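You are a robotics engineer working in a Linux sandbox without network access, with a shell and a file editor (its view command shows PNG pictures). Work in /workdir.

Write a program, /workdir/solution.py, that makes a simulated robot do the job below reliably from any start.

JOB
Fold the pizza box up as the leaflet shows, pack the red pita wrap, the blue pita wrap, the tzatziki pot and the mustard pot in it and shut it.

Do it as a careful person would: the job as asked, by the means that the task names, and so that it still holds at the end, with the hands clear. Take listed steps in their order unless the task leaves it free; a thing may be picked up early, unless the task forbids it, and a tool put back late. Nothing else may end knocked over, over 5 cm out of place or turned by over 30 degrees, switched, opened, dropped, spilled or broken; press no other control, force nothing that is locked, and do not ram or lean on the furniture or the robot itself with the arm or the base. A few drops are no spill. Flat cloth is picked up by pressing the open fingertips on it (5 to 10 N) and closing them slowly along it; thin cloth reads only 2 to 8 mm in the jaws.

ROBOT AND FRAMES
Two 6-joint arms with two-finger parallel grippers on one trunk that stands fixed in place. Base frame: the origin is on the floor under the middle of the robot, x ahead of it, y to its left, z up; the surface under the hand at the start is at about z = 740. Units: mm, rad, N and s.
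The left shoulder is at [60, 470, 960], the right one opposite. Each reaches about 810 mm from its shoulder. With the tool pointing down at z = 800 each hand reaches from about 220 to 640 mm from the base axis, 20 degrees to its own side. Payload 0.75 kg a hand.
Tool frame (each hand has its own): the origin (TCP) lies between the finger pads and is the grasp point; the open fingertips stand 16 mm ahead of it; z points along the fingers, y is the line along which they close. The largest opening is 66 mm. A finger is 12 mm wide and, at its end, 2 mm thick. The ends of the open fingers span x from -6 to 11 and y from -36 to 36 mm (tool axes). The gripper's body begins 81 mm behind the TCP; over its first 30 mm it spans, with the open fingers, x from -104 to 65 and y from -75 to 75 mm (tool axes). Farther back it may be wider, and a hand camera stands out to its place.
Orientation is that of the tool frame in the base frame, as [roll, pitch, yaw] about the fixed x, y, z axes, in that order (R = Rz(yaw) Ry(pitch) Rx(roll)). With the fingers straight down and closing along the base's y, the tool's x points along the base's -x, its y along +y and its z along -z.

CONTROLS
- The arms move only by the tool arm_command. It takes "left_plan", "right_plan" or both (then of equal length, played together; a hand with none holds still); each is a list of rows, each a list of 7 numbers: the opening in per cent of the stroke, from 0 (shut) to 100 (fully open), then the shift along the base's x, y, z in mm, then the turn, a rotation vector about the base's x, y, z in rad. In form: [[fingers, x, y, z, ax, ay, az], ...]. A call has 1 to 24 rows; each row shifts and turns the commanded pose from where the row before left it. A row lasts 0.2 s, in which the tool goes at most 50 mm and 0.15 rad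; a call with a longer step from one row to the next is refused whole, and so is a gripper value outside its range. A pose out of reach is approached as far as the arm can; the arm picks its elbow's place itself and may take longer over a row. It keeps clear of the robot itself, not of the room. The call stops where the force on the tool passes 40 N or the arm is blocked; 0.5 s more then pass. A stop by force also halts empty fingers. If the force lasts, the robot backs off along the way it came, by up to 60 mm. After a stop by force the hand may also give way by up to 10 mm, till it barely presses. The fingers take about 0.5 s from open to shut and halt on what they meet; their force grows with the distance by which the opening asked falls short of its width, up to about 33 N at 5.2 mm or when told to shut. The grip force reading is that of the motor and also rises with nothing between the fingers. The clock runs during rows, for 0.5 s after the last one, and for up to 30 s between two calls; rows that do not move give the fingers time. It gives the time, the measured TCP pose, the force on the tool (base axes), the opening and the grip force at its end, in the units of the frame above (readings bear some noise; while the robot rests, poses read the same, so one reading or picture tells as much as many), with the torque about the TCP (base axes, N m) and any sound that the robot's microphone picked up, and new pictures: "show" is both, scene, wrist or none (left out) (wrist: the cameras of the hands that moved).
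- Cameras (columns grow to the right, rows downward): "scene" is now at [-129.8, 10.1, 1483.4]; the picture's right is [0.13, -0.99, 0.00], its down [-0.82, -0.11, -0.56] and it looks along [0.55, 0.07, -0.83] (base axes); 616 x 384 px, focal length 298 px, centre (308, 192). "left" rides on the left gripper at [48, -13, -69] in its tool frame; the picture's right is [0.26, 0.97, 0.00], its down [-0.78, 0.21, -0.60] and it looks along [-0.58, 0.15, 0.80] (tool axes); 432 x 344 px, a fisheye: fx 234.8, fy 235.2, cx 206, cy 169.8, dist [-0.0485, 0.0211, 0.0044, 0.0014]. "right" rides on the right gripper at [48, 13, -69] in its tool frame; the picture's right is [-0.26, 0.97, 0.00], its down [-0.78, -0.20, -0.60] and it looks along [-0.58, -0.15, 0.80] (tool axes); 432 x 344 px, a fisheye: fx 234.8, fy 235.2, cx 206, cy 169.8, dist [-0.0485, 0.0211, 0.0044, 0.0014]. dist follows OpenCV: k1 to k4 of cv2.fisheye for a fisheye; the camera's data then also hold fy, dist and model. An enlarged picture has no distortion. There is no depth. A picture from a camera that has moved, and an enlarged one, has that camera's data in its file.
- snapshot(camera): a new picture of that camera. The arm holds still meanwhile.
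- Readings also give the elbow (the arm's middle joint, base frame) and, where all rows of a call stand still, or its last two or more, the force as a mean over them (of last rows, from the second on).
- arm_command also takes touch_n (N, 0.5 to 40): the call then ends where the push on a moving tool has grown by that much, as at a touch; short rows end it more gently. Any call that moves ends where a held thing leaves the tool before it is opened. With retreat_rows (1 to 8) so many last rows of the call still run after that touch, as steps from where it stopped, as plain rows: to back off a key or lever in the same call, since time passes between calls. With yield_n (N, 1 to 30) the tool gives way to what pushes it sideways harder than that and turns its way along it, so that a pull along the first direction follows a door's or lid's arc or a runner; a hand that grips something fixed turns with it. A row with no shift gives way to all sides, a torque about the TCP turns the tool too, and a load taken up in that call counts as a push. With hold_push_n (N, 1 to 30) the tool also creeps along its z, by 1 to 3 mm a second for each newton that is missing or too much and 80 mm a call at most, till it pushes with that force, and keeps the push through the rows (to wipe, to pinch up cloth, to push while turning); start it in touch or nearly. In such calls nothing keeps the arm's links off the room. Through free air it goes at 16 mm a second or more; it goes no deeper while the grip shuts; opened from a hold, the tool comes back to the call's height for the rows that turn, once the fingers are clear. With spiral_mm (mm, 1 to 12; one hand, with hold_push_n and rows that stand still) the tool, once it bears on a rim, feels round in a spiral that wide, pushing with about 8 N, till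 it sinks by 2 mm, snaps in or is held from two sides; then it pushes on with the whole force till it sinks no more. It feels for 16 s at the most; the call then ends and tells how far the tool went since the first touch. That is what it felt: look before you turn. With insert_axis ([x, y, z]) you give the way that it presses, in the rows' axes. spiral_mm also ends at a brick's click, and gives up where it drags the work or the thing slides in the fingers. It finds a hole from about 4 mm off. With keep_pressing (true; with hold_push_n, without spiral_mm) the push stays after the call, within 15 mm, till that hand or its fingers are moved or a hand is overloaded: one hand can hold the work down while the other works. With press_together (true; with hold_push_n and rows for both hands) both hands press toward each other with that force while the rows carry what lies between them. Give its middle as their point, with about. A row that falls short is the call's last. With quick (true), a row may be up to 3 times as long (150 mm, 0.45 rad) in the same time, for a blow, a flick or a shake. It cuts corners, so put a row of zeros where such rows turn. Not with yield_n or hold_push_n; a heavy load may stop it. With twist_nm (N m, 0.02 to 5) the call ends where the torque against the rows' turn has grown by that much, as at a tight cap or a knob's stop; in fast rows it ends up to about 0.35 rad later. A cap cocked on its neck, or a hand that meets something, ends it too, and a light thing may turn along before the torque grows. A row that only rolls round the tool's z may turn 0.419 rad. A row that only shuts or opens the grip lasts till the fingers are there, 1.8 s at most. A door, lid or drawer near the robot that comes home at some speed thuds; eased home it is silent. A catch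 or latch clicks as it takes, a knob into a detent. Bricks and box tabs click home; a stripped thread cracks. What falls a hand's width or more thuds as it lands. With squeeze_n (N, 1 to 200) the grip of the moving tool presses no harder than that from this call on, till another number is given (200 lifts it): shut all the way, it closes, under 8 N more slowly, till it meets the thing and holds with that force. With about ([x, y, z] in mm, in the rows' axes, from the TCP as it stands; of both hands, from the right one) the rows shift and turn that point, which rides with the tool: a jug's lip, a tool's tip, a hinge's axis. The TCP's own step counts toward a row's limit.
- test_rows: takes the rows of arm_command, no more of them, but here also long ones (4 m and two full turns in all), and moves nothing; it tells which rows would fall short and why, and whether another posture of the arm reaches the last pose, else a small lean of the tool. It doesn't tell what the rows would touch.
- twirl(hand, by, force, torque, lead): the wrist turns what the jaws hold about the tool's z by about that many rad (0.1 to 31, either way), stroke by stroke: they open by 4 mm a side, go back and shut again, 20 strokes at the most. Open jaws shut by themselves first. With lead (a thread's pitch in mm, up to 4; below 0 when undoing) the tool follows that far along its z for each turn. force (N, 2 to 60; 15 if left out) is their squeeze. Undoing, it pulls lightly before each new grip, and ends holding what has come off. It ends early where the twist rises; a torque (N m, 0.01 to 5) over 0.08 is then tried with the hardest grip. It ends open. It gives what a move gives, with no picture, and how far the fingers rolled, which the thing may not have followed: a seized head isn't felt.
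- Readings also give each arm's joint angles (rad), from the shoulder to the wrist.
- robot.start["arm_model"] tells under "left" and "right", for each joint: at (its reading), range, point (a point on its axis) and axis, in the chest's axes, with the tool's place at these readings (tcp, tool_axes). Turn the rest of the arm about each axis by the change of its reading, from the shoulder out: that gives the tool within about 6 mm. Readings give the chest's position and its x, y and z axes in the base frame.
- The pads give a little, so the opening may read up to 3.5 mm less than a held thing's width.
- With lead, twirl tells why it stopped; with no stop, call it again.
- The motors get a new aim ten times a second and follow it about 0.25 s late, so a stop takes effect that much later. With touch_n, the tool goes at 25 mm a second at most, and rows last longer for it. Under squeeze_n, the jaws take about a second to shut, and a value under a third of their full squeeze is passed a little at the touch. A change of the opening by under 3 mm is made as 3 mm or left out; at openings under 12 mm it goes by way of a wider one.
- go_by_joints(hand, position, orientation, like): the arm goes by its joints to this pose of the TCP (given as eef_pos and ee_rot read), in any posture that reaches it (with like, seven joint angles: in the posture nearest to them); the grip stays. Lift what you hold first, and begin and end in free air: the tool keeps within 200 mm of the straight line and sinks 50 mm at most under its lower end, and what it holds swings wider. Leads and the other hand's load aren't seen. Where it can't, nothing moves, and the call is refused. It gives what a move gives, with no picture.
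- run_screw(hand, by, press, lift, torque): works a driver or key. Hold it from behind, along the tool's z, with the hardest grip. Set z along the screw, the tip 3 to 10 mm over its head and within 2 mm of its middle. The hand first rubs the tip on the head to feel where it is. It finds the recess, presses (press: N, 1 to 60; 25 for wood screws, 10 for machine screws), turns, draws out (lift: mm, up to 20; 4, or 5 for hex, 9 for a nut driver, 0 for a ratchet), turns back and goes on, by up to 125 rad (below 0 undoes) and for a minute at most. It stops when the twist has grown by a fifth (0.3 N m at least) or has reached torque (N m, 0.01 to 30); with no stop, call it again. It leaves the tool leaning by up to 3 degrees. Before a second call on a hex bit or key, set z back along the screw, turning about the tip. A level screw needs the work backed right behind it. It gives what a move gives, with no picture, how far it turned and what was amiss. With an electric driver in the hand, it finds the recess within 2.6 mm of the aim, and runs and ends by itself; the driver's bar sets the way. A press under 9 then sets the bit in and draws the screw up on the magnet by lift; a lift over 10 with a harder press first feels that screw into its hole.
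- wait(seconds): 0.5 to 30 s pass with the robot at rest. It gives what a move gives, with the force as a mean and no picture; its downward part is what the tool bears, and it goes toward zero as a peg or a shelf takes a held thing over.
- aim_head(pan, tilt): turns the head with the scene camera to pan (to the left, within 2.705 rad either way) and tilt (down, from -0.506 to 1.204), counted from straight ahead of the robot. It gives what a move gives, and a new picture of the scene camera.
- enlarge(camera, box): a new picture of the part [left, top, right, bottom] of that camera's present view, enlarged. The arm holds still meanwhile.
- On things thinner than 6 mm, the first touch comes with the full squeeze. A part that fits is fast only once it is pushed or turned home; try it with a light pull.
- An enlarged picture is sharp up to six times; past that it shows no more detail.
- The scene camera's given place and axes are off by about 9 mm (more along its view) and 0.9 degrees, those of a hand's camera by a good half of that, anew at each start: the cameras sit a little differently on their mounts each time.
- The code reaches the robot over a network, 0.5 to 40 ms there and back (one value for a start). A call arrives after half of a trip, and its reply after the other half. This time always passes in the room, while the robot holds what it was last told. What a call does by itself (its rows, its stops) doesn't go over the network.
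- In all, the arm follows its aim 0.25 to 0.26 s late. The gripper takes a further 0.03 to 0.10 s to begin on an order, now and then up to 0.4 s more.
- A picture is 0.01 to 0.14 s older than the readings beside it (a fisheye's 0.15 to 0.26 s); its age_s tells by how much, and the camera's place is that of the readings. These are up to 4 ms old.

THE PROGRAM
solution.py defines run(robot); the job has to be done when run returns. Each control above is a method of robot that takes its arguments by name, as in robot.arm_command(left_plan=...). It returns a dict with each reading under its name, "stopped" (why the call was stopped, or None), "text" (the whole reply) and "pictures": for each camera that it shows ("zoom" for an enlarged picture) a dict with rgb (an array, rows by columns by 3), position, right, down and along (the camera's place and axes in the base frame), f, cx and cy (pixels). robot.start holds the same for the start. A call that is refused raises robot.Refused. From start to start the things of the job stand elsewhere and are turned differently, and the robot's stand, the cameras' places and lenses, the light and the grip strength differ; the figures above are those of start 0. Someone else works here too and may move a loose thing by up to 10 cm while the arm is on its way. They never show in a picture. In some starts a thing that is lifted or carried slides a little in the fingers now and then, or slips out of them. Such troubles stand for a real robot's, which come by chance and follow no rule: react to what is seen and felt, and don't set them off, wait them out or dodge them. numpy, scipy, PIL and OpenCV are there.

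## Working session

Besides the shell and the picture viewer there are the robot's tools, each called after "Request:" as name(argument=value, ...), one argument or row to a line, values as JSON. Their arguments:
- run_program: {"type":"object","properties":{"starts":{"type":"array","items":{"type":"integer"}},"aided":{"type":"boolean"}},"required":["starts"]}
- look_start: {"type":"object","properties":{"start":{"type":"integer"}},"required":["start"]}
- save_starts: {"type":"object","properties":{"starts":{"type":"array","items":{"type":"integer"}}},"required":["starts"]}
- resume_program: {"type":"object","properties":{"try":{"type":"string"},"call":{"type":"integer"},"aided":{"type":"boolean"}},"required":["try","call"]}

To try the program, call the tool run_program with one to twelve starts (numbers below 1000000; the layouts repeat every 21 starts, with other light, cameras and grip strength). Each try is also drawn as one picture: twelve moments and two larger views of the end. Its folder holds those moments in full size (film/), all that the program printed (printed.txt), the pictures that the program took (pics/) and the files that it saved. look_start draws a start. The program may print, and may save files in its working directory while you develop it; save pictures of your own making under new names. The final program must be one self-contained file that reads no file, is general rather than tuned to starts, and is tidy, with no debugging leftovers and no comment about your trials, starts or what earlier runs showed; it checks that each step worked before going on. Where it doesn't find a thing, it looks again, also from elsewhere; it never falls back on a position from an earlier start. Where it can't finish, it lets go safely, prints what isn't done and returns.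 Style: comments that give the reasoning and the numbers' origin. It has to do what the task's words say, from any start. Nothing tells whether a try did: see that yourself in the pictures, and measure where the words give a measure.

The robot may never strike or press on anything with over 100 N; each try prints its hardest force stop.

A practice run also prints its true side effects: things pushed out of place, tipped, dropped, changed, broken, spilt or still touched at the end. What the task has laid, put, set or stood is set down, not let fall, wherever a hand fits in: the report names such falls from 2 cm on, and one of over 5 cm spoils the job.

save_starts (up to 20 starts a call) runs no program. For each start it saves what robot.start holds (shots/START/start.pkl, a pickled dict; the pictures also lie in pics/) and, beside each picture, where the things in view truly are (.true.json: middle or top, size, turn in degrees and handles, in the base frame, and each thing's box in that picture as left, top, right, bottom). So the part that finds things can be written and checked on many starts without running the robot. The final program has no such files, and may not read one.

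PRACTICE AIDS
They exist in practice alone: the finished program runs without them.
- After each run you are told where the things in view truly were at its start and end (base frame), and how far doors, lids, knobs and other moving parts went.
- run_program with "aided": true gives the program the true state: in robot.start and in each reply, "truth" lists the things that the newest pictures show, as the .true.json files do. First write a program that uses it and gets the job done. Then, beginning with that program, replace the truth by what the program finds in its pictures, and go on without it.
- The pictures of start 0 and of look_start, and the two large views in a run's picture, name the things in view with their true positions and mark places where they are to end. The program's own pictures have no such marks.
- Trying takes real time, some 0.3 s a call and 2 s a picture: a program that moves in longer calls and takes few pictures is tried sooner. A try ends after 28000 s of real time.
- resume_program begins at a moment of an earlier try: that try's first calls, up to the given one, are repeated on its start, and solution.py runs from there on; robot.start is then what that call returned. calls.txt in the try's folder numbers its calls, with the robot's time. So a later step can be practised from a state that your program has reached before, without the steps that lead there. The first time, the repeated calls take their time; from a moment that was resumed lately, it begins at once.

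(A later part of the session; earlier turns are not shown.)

```bash
cd /workdir; ls; wc -l src/*.py; cat src/g_fold.py
```

```text
__pycache__
dev
pics
runs
shots
solution.py
src
start0
v
   210 src/a_geometry.py
   249 src/b_vision.py
   134 src/b_wares.py
   183 src/c_arms.py
   123 src/d_watch.py
   212 src/e_bench.py
   309 src/f_carry.py
   600 src/g_fold.py
    33 src/h_run.py
     8 src/x_collect.py
    79 src/z_debug.py
  2140 total


# ------------------------------------------------------------------------------ folding
#
# A crease that was held for 7 s springs back to 0.6 of the angle it was bent to, so each panel
# is bent far past upright. A fresh crease takes up to 8 N at the panel's edge, which would
# move the box, so the other hand holds it.

SETTING_TIME = 7
# For each panel that is pried off the table: the hand, a point of the crease, the panel's
# width there, how far inside the crease the inner finger stands, and the outer finger.
PRIES = {'near side': ('left', (-101.5, 0), 49.7, 10, 1),
         'far side': ('left', (101.5, 45), 49.7, 8, 1),
         'wall top': ('left', (0, 155.7), 55.3, 6.3, 1),
         'near wing': ('right', (-97, -290), 39.7, 12, -1),
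         'far wing': ('right', (97, -290), 39.7, 12, -1),
         'lid flap': ('right', (0, -358.6), 41.9, 12, -1)}
TRAY = {name: 90 for name in CREASES if name.endswith(('side', 'ear', 'top', 'front wall', 'inner wall'))}
ON_BACK_WALL = 0, -146
# Openings and heights of the fingertips that pinch the rolled front wall shut. A push on the inner
# wall's edge lifts its tabs over the floor, but would unbend a wall top that has hardly set.
BY_EDGE = (34, 18), (39, 11), (39, 8), (35, 8), (31, 8), (27, 8), (23, 8), (19, 9), (15, 10)
BY_FACE = (28, 21), (25, 19), (22, 17), (19, 15), (16, 14), (13, 12)
SIGN = {'near': -1, 'far': 1, 'front': 1, 'back': -1}


class Folder(Carrier):
    """The leaflet's steps."""

    def expect(self, angles, spread=8):
        self.state.update(angles)
        self.watch.loose.update(dict.fromkeys(angles, spread))

    def fix(self, angles):
        """Take creases as known that can no longer move."""
        self.state.update(angles)
        self.watch.loose = {name: spread for name, spread in self.watch.loose.items() if name not in angles}

    def read(self, *names, low=-60, high=130):
        """Measure creases in a new picture."""
        self.watch.look({name: np.arange(low, high, 3.0) for name in names})
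        self.watch.loose.update(dict.fromkeys(names, 6))

    def confirm(self, name, least):
        if self.angle(name) < least:
            raise Setback(f'the {name} stands at only {self.angle(name):.0f} degrees')

    def look_around(self):
        self.arms.park(*SIDE, height=240)
        self.watch.turn_head()
        self.watch.survey()

    def move_to(self, place):
        self.withdraw(*SIDE)
        self.watch.look()
        self.clear_way([place, LID_PLACE])
        for _ in range(3):
            if self.off_place(place) > 10:
                self.drag(place)
        if self.off_place(place) > 16:
            raise Setback('the box does not slide into place')

    def settle_at(self, place):
        """Work drifts the box; 16 mm is what the arms' reach allows."""
        self.watch.look()
        if self.off_place(place) > 16:
            self.move_to(place)

    def pry(self, name):
        """Lift a panel that lies flat, too thin to get a finger under. One fingertip stands on the
        card inside the crease and the other on the table against the panel's edge. The jaws
        squeeze, too lightly to buckle it, and roll up about the inner tip, so that the edge
        rides on the outer pad; the crease gives way between them."""
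        hand, crease, width, inside, outer = PRIES[name]
        arms, out, crease, span = self.arms, PANELS[name].out, vec(*crease, 0), width + inside

        def at(roll, z, shift, press=0, pull=0, gap=span, asked=None):
            c, s = np.cos(rad(roll)), np.sin(rad(roll))
            R = axes(out * s - UP * c, outer * (out * c + UP * s))
            return self.aim(crease + out * (shift - inside) + UP * z, R, gap if asked is None else asked,
                            -UP * press - out * pull, TIP - EY * outer * gap / 2)

        def tip(finger):
            return self.where(hand, TIP + EY * finger * outer * arms.gap(hand) / 2) - crease

        # Feel the table with the outer tip, 7 mm off the edge, then the card with the inner one.
        self.reach(**{hand: lambda: at(-6, 11.4, 7)})
        log = f'pry {name} {wrist_check(self, hand)}'  #D
        arms.go(hand, at(-6, 5.8, 7), at(-6, 5.8, 7, 14), step=3)
        table = tip(1)[2]
        arms.go(hand, *(at(roll, 2.4, 7, 14) for roll in (-2.5, 0, 0)), step=3, swing=0.03)
        card = tip(-1)[2]
        level = deg(np.arcsin((table - card) / span)) - 0.1
        log += f' zo={table:.1f} zi={card:.1f} out={tip(1) @ out - width:.1f}'  #D
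        # Slide the outer tip along the table up to the edge.
        arms.go(hand, at(level - 2, card + 2, 7, 4), at(level - 2, card + 2, -2, 4, 2), step=2, swing=0.03)
        for pull in (4, 6, 8):
            log += f' {tip(1) @ out - width:.1f}/{tip(1)[2] - table:.1f}'  #D
            if tip(1) @ out - width > -0.5:
                arms.go(hand, at(level - 2, card + 2, -2, 4, pull), step=2)
        shift = tip(1) @ out - width
        arms.go(hand, at(level - 2, card + 2, shift, 12, 3), at(level, card, shift, 23, 12), swing=0.02)

        def pinch(roll, gap=span):
            return at(roll, card, shift, 23, 6 if again else 12, gap, asked=span - 22)

        # At first the edge sits on the very end of the pad and creeps off it, so the first bend is
        # small and brief. It leaves the edge some mm up, for a second bend with a safer hold.
        wide = min(STROKE, span + 6)
        bends = [(False, 15, 22, 9, 1), (True, 8, 38, 16, 3)]
        for again, squeeze, bend, rows, time in bends[int(self.angle(name) > 7):]:
            if again:
                level += 1
                arms.go(hand, at(level, card, shift, 12, 0, wide), at(level, card, shift, 23, 0, wide), swing=0.06)
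            arms.go(hand, *[pinch(level)] * 4, step=2, squeeze_n=squeeze)
            for _ in range(5):
                before = arms.gap(hand)
                arms.wait(0.5)
                if before - arms.gap(hand) < 0.3:
                    break
            log += f' | seat d={-tip(-1) @ out:.0f} g={arms.gap(hand)}'  #D
            for _ in range(0 if again else 4):
                # Both tips have to be down, or the outer one slips over the edge.
                outer_up, inner_up = tip(1)[2] - table, tip(-1)[2] - card
                log += f' {outer_up:.1f}/{inner_up:.1f}'  #D
                if outer_up < 0.15 and inner_up < 0.25:
                    break
                level -= np.clip(1.3 * deg((outer_up - inner_up) / span), -0.7, 0.7)
                arms.go(hand, pinch(level), pinch(level))
            rolls = np.linspace(level, bend, rows + 1)[1:]
            arms.go(hand, *(pinch(roll, span - again * roll / 6) for roll in rolls), swing=0.07)
            log += f' [{bend}: g={arms.gap(hand)} d={-tip(-1) @ out:.0f}'  #D
            arms.wait(time)
            log += f' {arms.gap(hand)}]'  #D
            # The inner tip stays where it is while the jaws open.
            gaps = [*np.arange(arms.gap(hand) + 4, wide - 2, 5), wide]
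            arms.go(hand, Aim(push=-8 * UP), *(at(bend, card, shift, 8, 0, gap) for gap in gaps))
            log += ' ' + peek(self, name)  #D
        note(arms, log)  #D
        arms.go(hand, *(at(roll, card + dz, 0, gap=STROKE) for roll, dz in ((bend, 0), (bend, 10), (0.6 * bend, 50))),
                squeeze_n=200)
        arms.park(hand)
        self.expect({name: 25})
        self.read(name, low=0, high=60)

    def raise_edge(self, name, least=18):
        for _ in range(3):
            if self.angle(name) < least:
                if name.endswith('wing'):
                    self.square_lid()
                self.pry(name)
        self.confirm(name, least)

    def square_lid(self):
        """Work on the wings swings the lid about the pinned tray, in the end out of the arm's reach.
        A finger against the end of the pried flap swings it back."""
        def at(x):
            return self.aim((np.sign(way) * (x - 90), -381, 6), tool((1, 0)))

        self.watch.look()
        way = self.errand(-381 * EY, LID_PLACE)[0]
        if abs(way) > 16:
            self.reach(right=lambda: at(-12))
            self.arms.go('right', at(abs(way) + 2), step=4)
            note(self.arms, 'square', way, self.arms.lag('right'), vec(self.arms.reply['right_wrist_force']))  #D
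            self.withdraw('right')
            self.watch.look()

    def stroke(self, hand, name, spot, R, finger, sink, start, end, force, most, tolerance):
        """Bend a pried panel over to the angle end with the inside of one finger on its free edge,
        pushing harder, up to most, till it is there. Hold it and let it back."""
        arms = self.arms

        def at(angle, force=0, inward=0):
            aim = self.on(name, {name: angle}, spot, R, force, finger, 60, sink)
            out = box_frame(self.state)[0] @ placed(name, {name: angle})[0] @ PANELS[name].out
            return aim._replace(push=aim.push - out * inward)

        def outside():
            return at(start)._replace(p=at(start).p + box_frame(self.state)[0] @ PANELS[name].out * 10)

        self.reach(**{hand: outside})
        # While the panel is low, a push towards the crease keeps the finger against its edge.
        arms.go(hand, *(at(angle, np.interp(angle, (start, start + 20, 130, end), (1.5, 3.5, 5, force)),
                           np.interp(angle, (50, 70), (5, 0))) for angle in [*range(start, end, 6), end]), step=6)
        for _ in range(8):
            push = arms.aim[hand].push
            short = arms.lag(hand) @ unit(push)
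            if short < tolerance or norm(push) >= most:
                break
            arms.go(hand, *[Aim(push=push + unit(push) * np.clip(1.2 * short, 2, 6))] * 2)
        note(arms, f'stroke {name} short={short:.1f} F={norm(push):.0f} {peek(self, name)}')  #D
        arms.wait(SETTING_TIME)
        arms.go(hand, *(at(angle) for angle in range(end, int(0.5 * end), -12)), step=8)
        arms.lift(hand, 60)
        arms.park(hand)

    def side_tool(self, side):
        return tool((-1, 0), (0, -1), 15 if side == 'far' else 0)

    def pry_side(self, side):
        self.settle_at(TRAY_PLACE)
        self.raise_edge(side + ' side')

    def fold_side(self, side):
        name, sign = side + ' side', SIGN[side]
        self.pry_side(side)
        self.hold((0, -90))
        self.stroke('left', name, (sign * 151.2, 50), self.side_tool(side), -sign, 15, 22, 163, 14, 30, 0.7)
        # Bent that far, the wall sets its ears on the flat card and so turns them outwards.
        self.expect({name: 95, side + ' front ear': -40, side + ' back ear': -40})
        self.read(name, low=0)
        self.confirm(name, 78)

    def fold_ear(self, side, end):
        """Turn an ear in with one finger, while the other finger backs the side wall."""
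        arms, wall, name, sx, sy = self.arms, side + ' side', f'{side} {end} ear', SIGN[side], SIGN[end]
        # The hand leans more for the far back ear, which it would not reach otherwise.
        lean = ((0.5, -0.87), 22) if name == 'far back ear' else ((1, 0), 8)
        # The finger sinks on a front ear and rises on a back ear, so that its friction never
        # tips the tray backwards; a back ear would then catch on the back wall's edge.
        bend, track = (138, (133, 126, 124)) if end == 'front' else (152, (129, 136, 126))

        def at(angle, wall_angle, force=0, off=0):
            spot = sx * np.interp(angle, (-50, 10, 60), track), sy * 144
            # On the way down the jaws are wide open, so that the other finger misses the wall's top.
            angles, gap = {wall: wall_angle, name: angle}, STROKE if off else 56
            wall_R, wall_t = placed(wall, angles)
            for heading in rad(np.arange(75, -70, -1)):
                R = tool(sy * vec(sx * np.sin(heading), sy * np.cos(heading)), *lean)
                p, normal = against(name, angles, spot, R, sy, gap)
                other = (p - normal * off + finger_points(-sy, gap) @ R.T - wall_t) @ wall_R
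                if other[sx * other[:, 0] < 151.2, 2].min(initial=99) < CARD + 2 * off:
                    break
            return self.on(name, angles, spot, R, force, sy, gap, off=off)

        self.settle_at(TRAY_PLACE)
        self.read(name)
        start, upright = int(min(self.angle(name), 50)) - 10, self.angle(wall)
        self.hold((0, -90) if end == 'front' else (0, -290))
        self.reach(left=lambda: at(start, upright, off=8))
        # The wall is drawn out to 84 degrees: past 93, the ear's corner catches on the floor.
        arms.go('left', *(at(angle, np.interp(angle, (start, start + 35), (upright, 84)), 1.5)
                          for angle in [*range(start + 10, bend, 10), bend]), step=6)
        note(arms, f'ear {name} from {start} {upright:.0f} lag={arms.lag("left")} {peek(self, name)}')  #D
        arms.wait(SETTING_TIME)
        arms.go('left', *(at(angle, np.interp(angle, (60, 110), (96, 86))) for angle in range(bend, 60, -12)), step=8)
        arms.lift('left', 60)
        self.withdraw(*(('left',) if end == 'front' else SIDE))
        self.expect({name: 82, wall: 85})
        self.read(name)
        self.confirm(name, 62)

    def straighten_side(self, side):
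        """Nudge a side wall upright, so that its ear stands behind the rising front wall."""
        name, sign = side + ' side', SIGN[side]

        def at(angle, force=0):
            return self.on(name, {name: angle}, (sign * 151.2, 60), self.side_tool(side), force, -sign, 60, 15)

        self.reach(left=lambda: at(68))
        self.arms.go('left', at(80), *[at(95, 3)] * 3, step=4)
        self.arms.go('left', at(80), step=4)
        self.arms.lift('left', 60)
        self.expect({name: 90})

    def raise_front(self):
        """Take the pried inner wall between the jaws and pull the front wall up by it."""
        arms = self.arms

        def scoop(y, z):
            return self.aim((0, y, z), axes(vec(0, -1, -1), vec(0, 1, -1)), 26, point=TIP + 13 * EY)

        def grip(wall, curl, gap):
            # The lower pad stays on the card while the jaws are open.
            R, t = placed('inner wall', {'front wall': wall, 'wall top': 0.4 * curl, 'inner wall': 0.6 * curl})
            point = TIP + EY * max(gap - CARD, 0) / 2
            return self.aim(R @ vec(0, 196, CARD / 2) + t, axes(-R[:, 1], -R[:, 2]), gap, point=point)

        self.settle_at(TRAY_PLACE)
        if self.angle('front wall') < 8:
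            self.raise_edge('wall top', 5)
            self.settle_at(TRAY_PLACE)
        self.hold((0, -30), flipped=True)
        for side in ('near', 'far'):
            self.straighten_side(side)
        self.reach(left=lambda: scoop(222, 4))
        arms.go('left', scoop(199, 3.5), step=4)
< truncated lines 311-339 >
...(0, spot), R, 1000 * moment / (spot - 155.7), -1, gap, off=off)

        def astride(gap, z, asked=None, force=0):
            return self.aim((0, 109 - gap / 2, z), tool((0, 1)), gap if asked is None else asked, -UP * force)

        if self.angle('wall top') > 30:
            # It has been begun before.
            if self.front_holds():
                return
            self.read('wall top', low=0, high=80)
        self.hold((0, -30), flipped=True)
        if self.angle('wall top') + self.angle('inner wall') > 60:
            ways = BY_FACE, BY_EDGE
            self.regain_front()
        else:
            ways = BY_EDGE,
            self.reach(left=lambda: at(53, 10, off=12))
            arms.go('left', *(at(53 + 37 * k, 10 + 20 * k, moment=0.12 * k) for k in np.linspace(0, 1, 9)), step=5)
            self.expect({'wall top': 52, 'inner wall': 22})
            arms.go('left', *(at(90, curl, moment=0.27) for curl in range(35, 86, 5)), step=3)
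            note(arms, f'creased {arms.lag("left")} {vec(arms.reply["left_wrist_force"])} {peek(self, "")}')  #D
            arms.go('left', *(at(90, curl, moment=0.25) for curl in range(90, 111, 4)), step=5)
        arms.go('left', *(at(90, curl, None, 0.13 if curl > 130 else 0.25)
                          for curl in (114, 120, 128, 136, 143, 150)), step=5)
        note(arms, f'rolled {arms.lag("left")} {peek(self, "")}')  #D
        for way in ways:
            arms.go('left', *(astride(gap, z) for gap, z in way[:3]), step=4)
            arms.go('left', *(astride(gap, z) for gap, z in way[3:]), *[astride(9, 11, 0)] * 4)
            note(arms, f'shut {arms.gap("left")} {self.where("left")} {peek(self, "")}')  #D
            if arms.gap('left') < 13:
                break
        self.expect({'wall top': 50, 'inner wall': 60})
        arms.wait(2)
        # In a new, light grip the pads slide down the wall and draw its tabs into their slots.
        arms.go('left', *[astride(9, 11, 15)] * 3, astride(9, 19, 15), step=3)
        note(arms, f'opened {arms.gap("left")} {self.where("left")} {peek(self, "")}')  #D
        arms.go('left', *[astride(9, 19, 0)] * 6, squeeze_n=10)
        note(arms, f'pinched {arms.gap("left")} {arms.reply["left_grip_force"]} {self.where("left")} {peek(self, "")}')  #D
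        arms.go('left', astride(9, 3.2, 0, 14), *[astride(9, 3.2, 0, 18)] * 3, step=2)
        note(arms, f'rubbed {arms.gap("left")} {self.where("left")} {vec(arms.reply["left_wrist_force"])} {peek(self, "")}')  #D
        arms.go('left', *[astride(9, 8, 46)] * 4, squeeze_n=200)
        arms.lift('left', 70)
        if not self.front_holds():
            raise Setback('the tabs do not catch')

    def regain_front(self):
        """Take up a front wall that is rolled in part. The outer finger stands it up while the leading
        one passes over the inner wall, and then comes down on that as the hand rights itself."""
        def at(wall, lean=45, off=0):
            R, gap = tool((0, 1), (0, -1), lean), 44 + 0.4 * lean
            aim = self.on('front wall', {'front wall': wall}, (0, 146), R, 0, 1, gap)
            return aim._replace(p=aim.p + box_frame(self.state)[0] @ EY * off)

        self.reach(left=lambda: at(51, off=40))
        self.arms.go('left', *map(at, range(51, 91, 3)), step=6)
        note(self.arms, f'stood {self.arms.lag("left")} {peek(self, "")}')  #D
        self.arms.go('left', *(at(90, lean) for lean in range(42, -1, -3)), step=6)
        note(self.arms, f'righted {self.arms.lag("left")} {peek(self, "")}')  #D

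    def front_holds(self):
        """Whether the tabs hold the rolled front wall up. Without them it springs back half way."""
        self.withdraw(*SIDE)
        self.read('front wall', low=30, high=95)
        if self.angle('front wall') < 78:
            return False
        self.fix(TRAY)
        return True

    def latch(self):
        """Press the rolled wall down, so that its two tabs are right home in the floor."""
        def at(z, force=0):
            return self.aim((0, 102.5, z), tool((1, 0)), 0, -UP * force)

        self.reach(left=lambda: at(62))
        self.arms.go('left', at(53), at(52, 14), *[at(51, 24)] * 3, step=3)
        note(self.arms, f'press {self.where("left")} {peek(self, "")}')  #D
        self.arms.lift('left', 40)
        self.arms.park('left')
        if self.arms.clicks < 2:
            raise Setback('the tabs have not both clicked')

    def on_front(self, tipped, force=0, off=0):
        """The left fingertips on the outside of the front wall of the tipped tray."""
        R, t = placed('floor', {'tray': tipped})
        return self.aim(R @ vec(0, 109.6 + off, 34) + t, tool((0, 1), (0, -1), 45), 0, -R[:, 1] * force)

    def tip_up(self):
        """Fold the back wall up by tipping the tray onto it. The lid stays flat on the table, where
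        its wings and flap can be pried, and the left hand pins the box by the tray's top."""
        arms = self.arms
        if self.held_at != ON_BACK_WALL:
            self.settle_at(LID_PLACE)
            self.hold(ON_BACK_WALL, flipped=True)
        self.read('tray', low=0, high=100)
        start = min(int(self.angle('tray')), 85)
        self.reach(self.tallest() + 70, left=lambda: self.on_front(start, off=10))
        # The fingertips lift the tray by friction alone, which takes most at first.
        arms.go('left', self.on_front(start), *[self.on_front(start, 16)] * 2, step=4)
        arms.go('left', *(self.on_front(angle, np.interp(angle, (20, 60), (16, 10)))
                          for angle in [*range(start + 5, 90, 5), 90]), step=10)
        self.expect({'tray': 90})
        self.read('tray', low=0, high=100)
        self.confirm('tray', 75)
        self.held_at = 'left'
        self.recover()

    def recover(self):
        """A stop by force ends all pushing. While the tray is tipped, one hand has to go on pinning."""
        if self.held_at == 'left' and self.tipped():
            self.arms.go('left', self.on_front(90, 24)._replace(p=None, R=None))
            self.withdraw('right')
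        elif self.held_at == ON_BACK_WALL:
            self.arms.go('right', Aim(push=-24 * UP))
            self.withdraw('left')
        else:
            super().recover()

    def fold_wing(self, side):
        """Fold a wing past upright, so that it passes inside the side wall."""
        name, sign = side + ' wing', SIGN[side]
        self.raise_edge(name)
        self.square_lid()
        self.stroke('right', name, (sign * 138.2, -240), tool((1, 0), (0, 1), 25), sign, 10, 30, 168, 8, 18, 1)
        self.expect({name: 100})
        self.read(name, low=0)
        # Against the lid, the camera sees little of the near wing but whether it sticks out.
        self.confirm(name, 86 if side == 'far' else 60)
        self.fix({name: np.clip(self.angle(name), 92, 104)})

    def fold_flap(self):
        """Fold the flap short of upright: pressing against the front wall, it keeps the lid shut."""
        self.raise_edge('lid flap')
        self.stroke('right', 'lid flap', (0, -400.5), tool((0, 1)), -1, 10, 30, 122, 6, 10, 1.5)
        self.expect({'lid flap': 72})
        self.read('lid flap', low=0)
        self.confirm('lid flap', 58)
        self.fix({'lid flap': self.angle('lid flap')})

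    def let_go_safely(self):
        for step in (self.recover, self.lower_tray) if self.tipped() else (self.recover,):
            with suppress(Exception):
                step()
        with suppress(Exception):
            self.withdraw(*SIDE)

    def lower_tray(self):
        """Let the tray down again, with the lid pinned so that it cannot fall."""
        def on_lid(tilt, force=0, angle=0):
            R = leaning((0.3, 0.95), tilt)
            p = 0, -106.5 - 95 * np.cos(rad(angle)), on_card(R) + 95 * np.sin(rad(angle))
            return self.aim(p, R, 0, -UP * force)

        arms = self.arms
        if self.tipped():
            self.reach(right=lambda: on_lid(35, angle=5))
            arms.go('right', on_lid(35), on_lid(35, 15), step=6)
            arms.go('left', *(self.on_front(angle, 3) for angle in range(90, -1, -5)), self.on_front(0, off=15), step=8)
            self.held_at = None
            self.fix({'tray': 0})
            self.expect({'back wall': 25, 'lid': -2}, 3)
            note(arms, f'lowered {peek(self, "")}')  #D
            # The lid rises after the fingers, and its flap would catch a leaning hand.
            arms.go('right', *(on_lid(tilt, 6) for tilt in range(35, -1, -5)),
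                    *(on_lid(0, 0, angle) for angle in range(0, 50, 5)), step=5)
        arms.park(*SIDE, height=self.tallest() + 45)
        try:
            self.read('back wall', low=0, high=70)
        except Setback:
            self.rock_down()
            self.read('back wall', low=0, high=70)

    def rock_down(self):
        """With its back wall set at over 30 degrees, the box can rest on its lid with the tray in the
        air. A fingertip on the front wall rocks it back onto its floor."""
        def on_top(tipped, off=0):
            R, t = placed('floor', {'tray': tipped})
            return self.aim(R @ vec(0, 105, 52) + t + UP * off, tool((1, 0)))

        try:
            self.state.update({'tray': 33, 'back wall': 0})
            self.read('tray', low=15, high=45)
            start = self.angle('tray')
            self.reach(self.tallest() + 45, left=lambda: on_top(start, 12))
            self.arms.go('left', *map(on_top, np.linspace(start, 2, 8)), step=4)
            note(self.arms, f'rocked {self.arms.lag("left")} {peek(self, "")}')  #D
        finally:
            self.fix({'tray': 0})
            self.expect({'back wall': 30})
        self.withdraw('left')

    def on_lid(self, swing, force=0, off=0):
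        """The right fingertips on the outside of the lid, far enough from its end to leave the left
        hand room. The swing is the back wall's angle plus the lid's: 180 degrees when shut."""
        angles = {'back wall': min(swing, 90), 'lid': max(swing - 90, 0)}
        spot = 0, np.interp(swing, (60, 100), (-348, -320))
        return self.on('lid', angles, spot, leaning((0.3, 0.95), 45), force, off=off)

    def swing_lid(self, start, end, force=2, step=5):
        self.arms.go('right', *(self.on_lid(swing, force) for swing in [*np.arange(start, end, 4), end]), step=step)
        note(self.arms, f'lid {end} {self.arms.lag("right")} {peek(self, "")}')  #D

    def before_flap(self, y, z):
        """The shut left fingers, leaning so that the side of their wedge is an upright face, and
        30 mm off the middle to miss the right hand's camera."""
        return self.aim((30, y, z), tool((0, 1), (0, -1), 25))

    def tuck_flap(self):
        """Carry the flap's edge in along its arc, over the front wall, and lower it behind that. The
        fingertip ends 5 mm above the wall and 7 mm inside it."""
        arms, arc = self.arms, ((135, 100), (131, 86), (124, 74), (114, 64), (102, 58), (91, 57))
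        arms.cross({'left': self.before_flap(160, 104)}, 70)
        arms.go('left', self.before_flap(144, 104), step=4)
        arms.trim('left')
        arms.go('left', *(self.before_flap(y, z) for y, z in arc), step=4)
        note(arms, f'tuck {arms.lag("left")} {peek(self, "")}')  #D
        arms.move({'left': [self.before_flap(y, 57) for y in (91, 91, 91, 93, 96)],
                   'right': [self.on_lid(swing, 3) for swing in (162, 165, 168, 170, 172)]}, step=3)
        note(arms, f'tucked {arms.lag("left")} {arms.lag("right")} {peek(self, "")}')  #D
        arms.go('left', self.before_flap(110, 62), self.before_flap(170, 90), step=10)
        arms.park('left')

    def raise_lid(self):
        """Swing the lid up for the first time, while the left hand holds the tray by its front wall.
        The lid's crease is fresh and stiff, so the back wall stands up before it gives."""
        def behind_lid():
            aim = self.on_lid(start, off=15)
            return aim._replace(p=aim.p - box_frame(self.state)[0] @ EY * 40)

        arms, start = self.arms, self.angle('back wall') + self.angle('lid')
        self.settle_tray()
        self.grip_wall()
        self.reach(self.tallest() + 45, right=behind_lid)
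        arms.go('right', self.on_lid(start, off=15), step=8)
        self.swing_lid(start, 120, 1, 10)
        # The hand leaves low and outwards, since the flap now hangs over it.
        arms.go('left', *[self.on_wall(30)] * 3, self.on_wall(30, 38), self.before_flap(160, 70),
                step=10, squeeze_n=200)
        self.swing_lid(120, 159)

    def regain_lid(self):
        """Take up a lid that has sprung back. Both creases now give alike, and a back wall that lags
        sets the wings down on the ears; so the push starts just above it and slides out later."""
        def at(share, spot=-176, force=2, off=0):
            angles = dict(zip(('back wall', 'lid'), start + share * (vec(90, 69) - start)))
            return self.on('lid', angles, (0, spot), leaning((0.3, 0.95), 58 - 13 * share), force, off=off)

        start = values(self.state, ('back wall', 'lid'))
        self.reach(self.tallest() + 45, right=lambda: at(0, force=0, off=25))
        self.arms.go('right', *(at(share) for share in np.linspace(0, 1, 8)), step=3)
        note(self.arms, f'regained {self.arms.lag("right")} {peek(self, "")}')  #D
        self.arms.go('right', at(1, -320), step=6)
        note(self.arms, f'slid {self.arms.lag("right")} {peek(self, "")}')  #D

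    def shut(self):
        """Shut the lid with the wings and the flap inside, and see that it stays so."""
        arms = self.arms
        self.read('back wall', 'lid', low=-3, high=94)
        (self.raise_lid if self.angle('lid') < 20 else self.regain_lid)()
        self.held_at = 'right'
        # This is where the lid springs to if it gets loose.
        self.expect({'back wall': 54, 'lid': 54})
        for _ in range(3):
            self.tuck_flap()
            self.swing_lid(172, 179, step=4)
            # A flap that stays outside holds the fingertips 8 mm up.
            if arms.lag('right')[2] > -4.5:
                break
            arms.go('right', self.on_lid(170), self.on_lid(155), self.on_lid(159, 2), step=5)
        else:
            raise Setback('the flap does not go in')
        arms.go('right', *[self.on_lid(180, 6)] * 4)
        arms.wait(SETTING_TIME)
        note(arms, f'lid pressed {self.where("right")} {peek(self, "")}')  #D
        arms.go('right', *(self.on_lid(swing) for swing in range(180, 99, -10)), step=8)
        self.held_at = None
        arms.park(*SIDE, height=260)
        arms.wait(10)
        pot = spot_thing(self.watch.table(), self.state, 'tzatziki pot')
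        if pot is not None and norm(pot - values(self.state, ('x', 'y'))) < 100:
            raise Setback('the lid does not stay down')
        self.expect({'back wall': 88, 'lid': 92}, 2)
        self.read('lid', low=30, high=96)
        angles(arms, 'END')  #D
        self.confirm('lid', 84)
```

```bash
cd /workdir; cat src/e_bench.py; cat src/h_run.py
```

```text
# ------------------------------------------------------------------------------ touching the box

def finger_points(finger, gap):
    """Points along the edges of one finger (1 or -1, its side along the tool's y) or of the shut
    pair (0), in tool axes. A finger is a wedge that widens from its tip."""
    back = np.arange(0, 60, 1.5)
    thick = 2 + 0.39 * back
    ys = (finger * gap / 2 + 0 * thick, finger * (gap / 2 + thick)) if finger else (-thick, thick)
    return np.vstack([np.c_[2 + a * (5 + 0.3 * back), y, 16 - back] for a in (-1, 0, 1) for y in ys])


def against(name, angles, spot, R, finger=0, gap=0, sink=0):
    """Where in the box frame the TCP is when a finger touches a panel's outer face, its tip over
    a spot of the flat blank, and the way that it then pushes. With sink, the spot is on the
    free edge and the finger bears on that edge, its tip so much lower."""
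    panel_R, panel_t = placed(name, angles)
    points, normal = finger_points(finger, gap) @ R.T, panel_R[:, 2]
    target = panel_R @ vec(*spot, 0) + panel_t
    p = target - R @ (TIP + EY * finger * gap / 2)
    if sink:
        p = p + R[:, 2] * min(sink, (p + points)[:, 2].min() - 3) / -R[2, 2]
        level, offsets = unit(normal * (1, 1, 0)), points + p - target
        p = p - level * (offsets[np.abs(offsets[:, 2]) < 2] @ level).max()
    flat, corners = (points + p - panel_t) @ panel_R, PANELS[name].corners
    over = ((flat[:, :2] > corners.min(0) - 0.1) & (flat[:, :2] < corners.max(0) + 0.1)).all(1)
    depth = flat[over, 2].max() if over.any() else 0
    return p - normal * (max(depth, 0) if sink else depth), normal


def on_card(R):
    """Height of the shut fingertips' middle when their lowest corner stands on flat card."""
    return CARD + 5 * abs(R[2, 0]) + 2 * abs(R[2, 1])


# Where the box's floor is to lie, and from which Y to which that matters.
Place = namedtuple('Place', 'x y ends')
# Where the box's floor lies while its tray is folded and while its lid is: there both arms
# reach all that they must with their wrists off the platform and off the leaflet.
TRAY_PLACE, LID_PLACE = Place(405, 146, (150, -150)), Place(413, 80, (100, -300))
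NEAR_PLACE = Place(405, 68, (100, -100))    # as near to the right shoulder as will also do for the lid


class Bench:
    """What all steps share: poses in the box's frame, holding and dragging it, trying again."""

    def __init__(self, robot):
        self.state = {'x': 400.0, 'y': 100.0, 'yaw': 0.0}   # about the table's middle, till it is seen
        self.arms = Arms(robot, self.state)
        self.watch = Watch(self.arms)
        self.held_at = None     # where the right hand pins the box to the table

    def aim(self, p, R, gap=0, push=NO_PUSH, point=TIP):
        """The aim that puts a point of the tool at p. All is given in the box frame."""
        box_R, origin = box_frame(self.state)
        return Aim(origin + box_R @ (vec(p) - R @ point), box_R @ R, gap, box_R @ push)

    def on(self, name, angles, spot, R, force=0, finger=0, gap=0, sink=0, off=0):
        """The aim that has a finger push on a panel (see against), or stay off it by some mm."""
        p, normal = against(name, angles, spot, R, finger, gap, sink)
        return self.aim(p - normal * off, R, gap, normal * force, point=np.zeros(3))

    def where(self, hand, point=TIP):
        """Where a point of the tool is in the box frame."""
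        (p, R), (box_R, origin) = self.arms.pose(hand), box_frame(self.state)
        return (p + R @ point - origin) @ box_R

    def angle(self, name):
        return self.state.get(name, 0)

    def tipped(self):
        """Whether the tray stands on its back wall."""
        return self.angle('tray') > 45

    def tallest(self):
        return max(face[1][:, 2].max() for face in faces(self.state, UP).values()) - TABLE

    def reach(self, height=130, **goals):
        """Bring hands down to goals on the box, each given as a function. A loose box may be moved
        while they are on their way, so it is looked at again before they come down."""
        first = {hand: goal() for hand, goal in goals.items()}
        self.arms.cross(first, height)
        if self.held_at is None:
            self.watch.look()
            if any(norm(goal().p - first[hand].p) > 15 for hand, goal in goals.items()):
                raise Setback('the box was moved')
        self.arms.descend({hand: goal() for hand, goal in goals.items()})

    def hold(self, spot, flipped=False):
        """Pin the box down with the right fingertips, leaning out of the left hand's way."""
        if self.held_at == spot:
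            return
        self.let_go()
        R = leaning((0.3, 0.95), 32) @ turn(UP, 180) if flipped else leaning((0.3, 0.95), 35)
        self.reach(right=lambda: self.aim((*spot, 12), R))
        # 24 N is as hard as it can press without the joints' friction tripping the 40 N stop.
        self.arms.go('right', *(self.aim((*spot, on_card(R)), R, 0, -UP * force) for force in (0, 24, 24)), step=6)
        self.held_at = spot
        self.watch.look()

    def let_go(self):
        if self.held_at not in (None, 'left'):
            self.held_at = None
            self.arms.lift('right', 30)

    def errand(self, spot, place):
        """How far, and which way, a spot of the box has to go for the box to lie square at a place."""
        R, origin = box_frame(self.state)
        return vec(place.x, place.y, TABLE) + spot - origin - R @ spot

    def off_place(self, place):
        return max(norm(self.errand(EY * y, place)) for y in place.ends)

    def drag(self, place):
        """Slide the box to a place, a fingertip on its floor and one on its lid. The pads grip the
        card little better than the card grips the table and so slip, which the camera makes up for."""
        arms, spots = self.arms, {'left': [(0, 30), (0, -20)], 'right': [(30, -250), (0, -320), (70, -220)]}

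        def at(spot, R, dz):
            return self.aim((*spot, on_card(R) + dz), box_frame(self.state)[0].T @ R)

        def ease(hand, spot, R):
            low, way = at(spot, R, 0).p, self.errand(vec(*spot, 0), place)
            free = min(min(slack(hand, p, R), surroundings(p, R)[0] / 100)
                       for p in (low, low + 120 * UP, low + 1.25 * way, low + way + 120 * UP))
            # A finger that leans into its way digs in.
            return min(free, 0.12) - 0.15 * max(R[:, 2] @ unit(way), 0) + 0.1 * -R[2, 2]

        tools = {hand: [leaning((ahead, -0.8 * SIDE[hand]), tilt) for tilt in (0, 10, 20, 30) for ahead in (0.6, 0)]
                 for hand in SIDE}
        touch = {hand: max(product(spots[hand], tools[hand]), key=lambda entry: ease(hand, *entry)) for hand in SIDE}
        self.reach(left=lambda: at(*touch['left'], 10), right=lambda: at(*touch['right'], 10))
        arms.move({hand: [at(*touch[hand], -1), Aim(push=-11 * UP), Aim()] for hand in SIDE}, step=4)
        for hand in SIDE:
            arms.aim[hand] = arms.aim[hand]._replace(p=arms.pose(hand)[0])
        note(arms, 'drag', *[(self.where(h), touch[h][1][:, 2]) for h in SIDE])  #D
        for _ in range(9):
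            ways = {hand: self.errand(self.where(hand) * (1, 1, 0), place) for hand in SIDE}
            longest = max(map(norm, ways.values()))
            share = 45 / max(longest, 45)
            if longest < 5 or any(slack(hand, arms.aim[hand].p + share * way, arms.aim[hand].R) < -0.05
                                  or norm(self.where(hand)[:2] - touch[hand][0]) > 40 for hand, way in ways.items()):
                break
            # Short legs keep the tips near their arcs while the box turns. Each also pushes
            # along its way with what the table's friction takes.
            arms.move({hand: [Aim(push=6 * way / longest - 11 * UP), Aim(arms.aim[hand].p + share * way), Aim()]
                       for hand, way in ways.items()}, step=7)
            note(arms, ' leg', *[(ways[h][:2], arms.lag(h), vec(arms.reply[h + '_wrist_force'])) for h in SIDE])  #D
            self.state.update(zip(('x', 'y', 'yaw'), (1 - 0.8 * share) * values(self.state, ('x', 'y', 'yaw'))
                                  + 0.8 * share * vec(place.x, place.y, 0)))
            self.watch.look()
        arms.move({hand: [Aim(arms.pose(hand)[0] + UP * dz, push=NO_PUSH) for dz in (2, 30)] for hand in SIDE}, step=12)
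        arms.park(*SIDE)
        self.watch.look()

    def on_wall(self, gap, rise=0):
        """The left fingers either side of the folded tray's front wall."""
        return self.aim((0, 103.2, 38 + rise), tool((0, 1)), gap, point=np.zeros(3))

    def grip_wall(self):
        self.reach(left=lambda: self.on_wall(30, 36))
        self.arms.go('left', self.on_wall(30), step=6)
        self.arms.go('left', *[self.on_wall(0)] * 6, squeeze_n=25)
        self.held_at = 'left'
        note(self.arms, f'wall grip {self.arms.gap("left")}')  #D
        # The doubled wall reads 8 or 9 mm.
        if not 5 < self.arms.gap('left') < 14:
            raise Setback('the front wall is not in the hand')
        self.watch.look()

    def release_wall(self):
        arms = self.arms
        arms.go('left', *[Aim(gap=30, push=NO_PUSH)] * 3, Aim(arms.aim['left'].p + 46 * UP), step=10, squeeze_n=200)
        self.held_at = None
        arms.park('left')

    def shift_tray(self, place):
        """Slide the folded box to a place by its front wall."""
        self.grip_wall()
        self.state.update(x=place.x, y=place.y, yaw=0.0)
        self.arms.go('left', self.on_wall(0), Aim(), step=5, swing=0.02)
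        self.release_wall()
        self.watch.look()

    def withdraw(self, *hands):
        """Let go, draw the fingers back along themselves and park."""
        if ('left' if self.held_at == 'left' else 'right') in hands:
            self.held_at = None
        for hand in hands:
            aim = self.arms.aim[hand]
            if aim.p[2] < TABLE + 120 or aim.push.any():
                opening = [Aim(gap=self.arms.gap(hand) + 12)] * 3 * bool(self.arms.gap(hand) > aim.gap + 2)
                self.arms.go(hand, Aim(push=NO_PUSH), *opening, Aim(aim.p - aim.R[:, 2] * 70), step=10, squeeze_n=200)
        self.arms.park(*hands, height=130 if self.tipped() else max(130, self.tallest() + 45))

    def recover(self):
        self.withdraw(*SIDE)

    def insist(self, what, step, *arguments, tries=8):
        """Do a step, which checks its own result, again till it has worked. Tells whether it has."""
        for attempt in range(tries):
            try:
                if attempt:
                    self.recover()
                note(self.arms, '==', what); mark(self, what)  #D
                step(*arguments)
                return True
            except Exception as setback:    # also one not foreseen must not leave a hand in the box
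                print(f'{what}: {setback}')
                note(self.arms, 'SETBACK', what, str(setback)[:200] if isinstance(setback, Setback) else __import__('traceback').format_exc())  #D
        return False


def steps(job):
    """The job in order: what each step does, the step and its arguments."""
    sides = 'near', 'far'
    return [('look the blank over', job.look_around),
            ('make room', job.move_to, TRAY_PLACE),
            *((f'lift the {side} side', job.pry_side, side) for side in sides),
            *((f'fold the {side} side', job.fold_side, side) for side in sides),
            *((f'fold the {side} {end} ear', job.fold_ear, side, end) for end in ('front', 'back') for side in sides),
            ('raise the front wall', job.raise_front),
            ('roll the front wall over', job.roll_front),
            ('latch the tabs', job.latch),
            ('fold the back wall', job.tip_up),
            *((f'lift the {name}', job.raise_edge, name) for name in ('lid flap', 'far wing', 'near wing')),
            *((f'fold the {side} wing', job.fold_wing, side) for side in ('far', 'near')),
            ('fold the lid flap', job.fold_flap),
            ('lower the tray', job.lower_tray),
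            *((f'pack the {name}', job.pack, name) for name in THINGS),
            ('shut the lid', job.shut)]


def run(robot):
    job = Folder(robot)
    job = resumed(job)  #D
    todo = steps(job)
    todo = rest(todo)  #D
    while todo and job.insist(*todo[0]):
        todo.pop(0)
    if todo:
        job.let_go_safely()
        print('Not done:', ', '.join(step[0] for step in todo))
    dump()  #D
```

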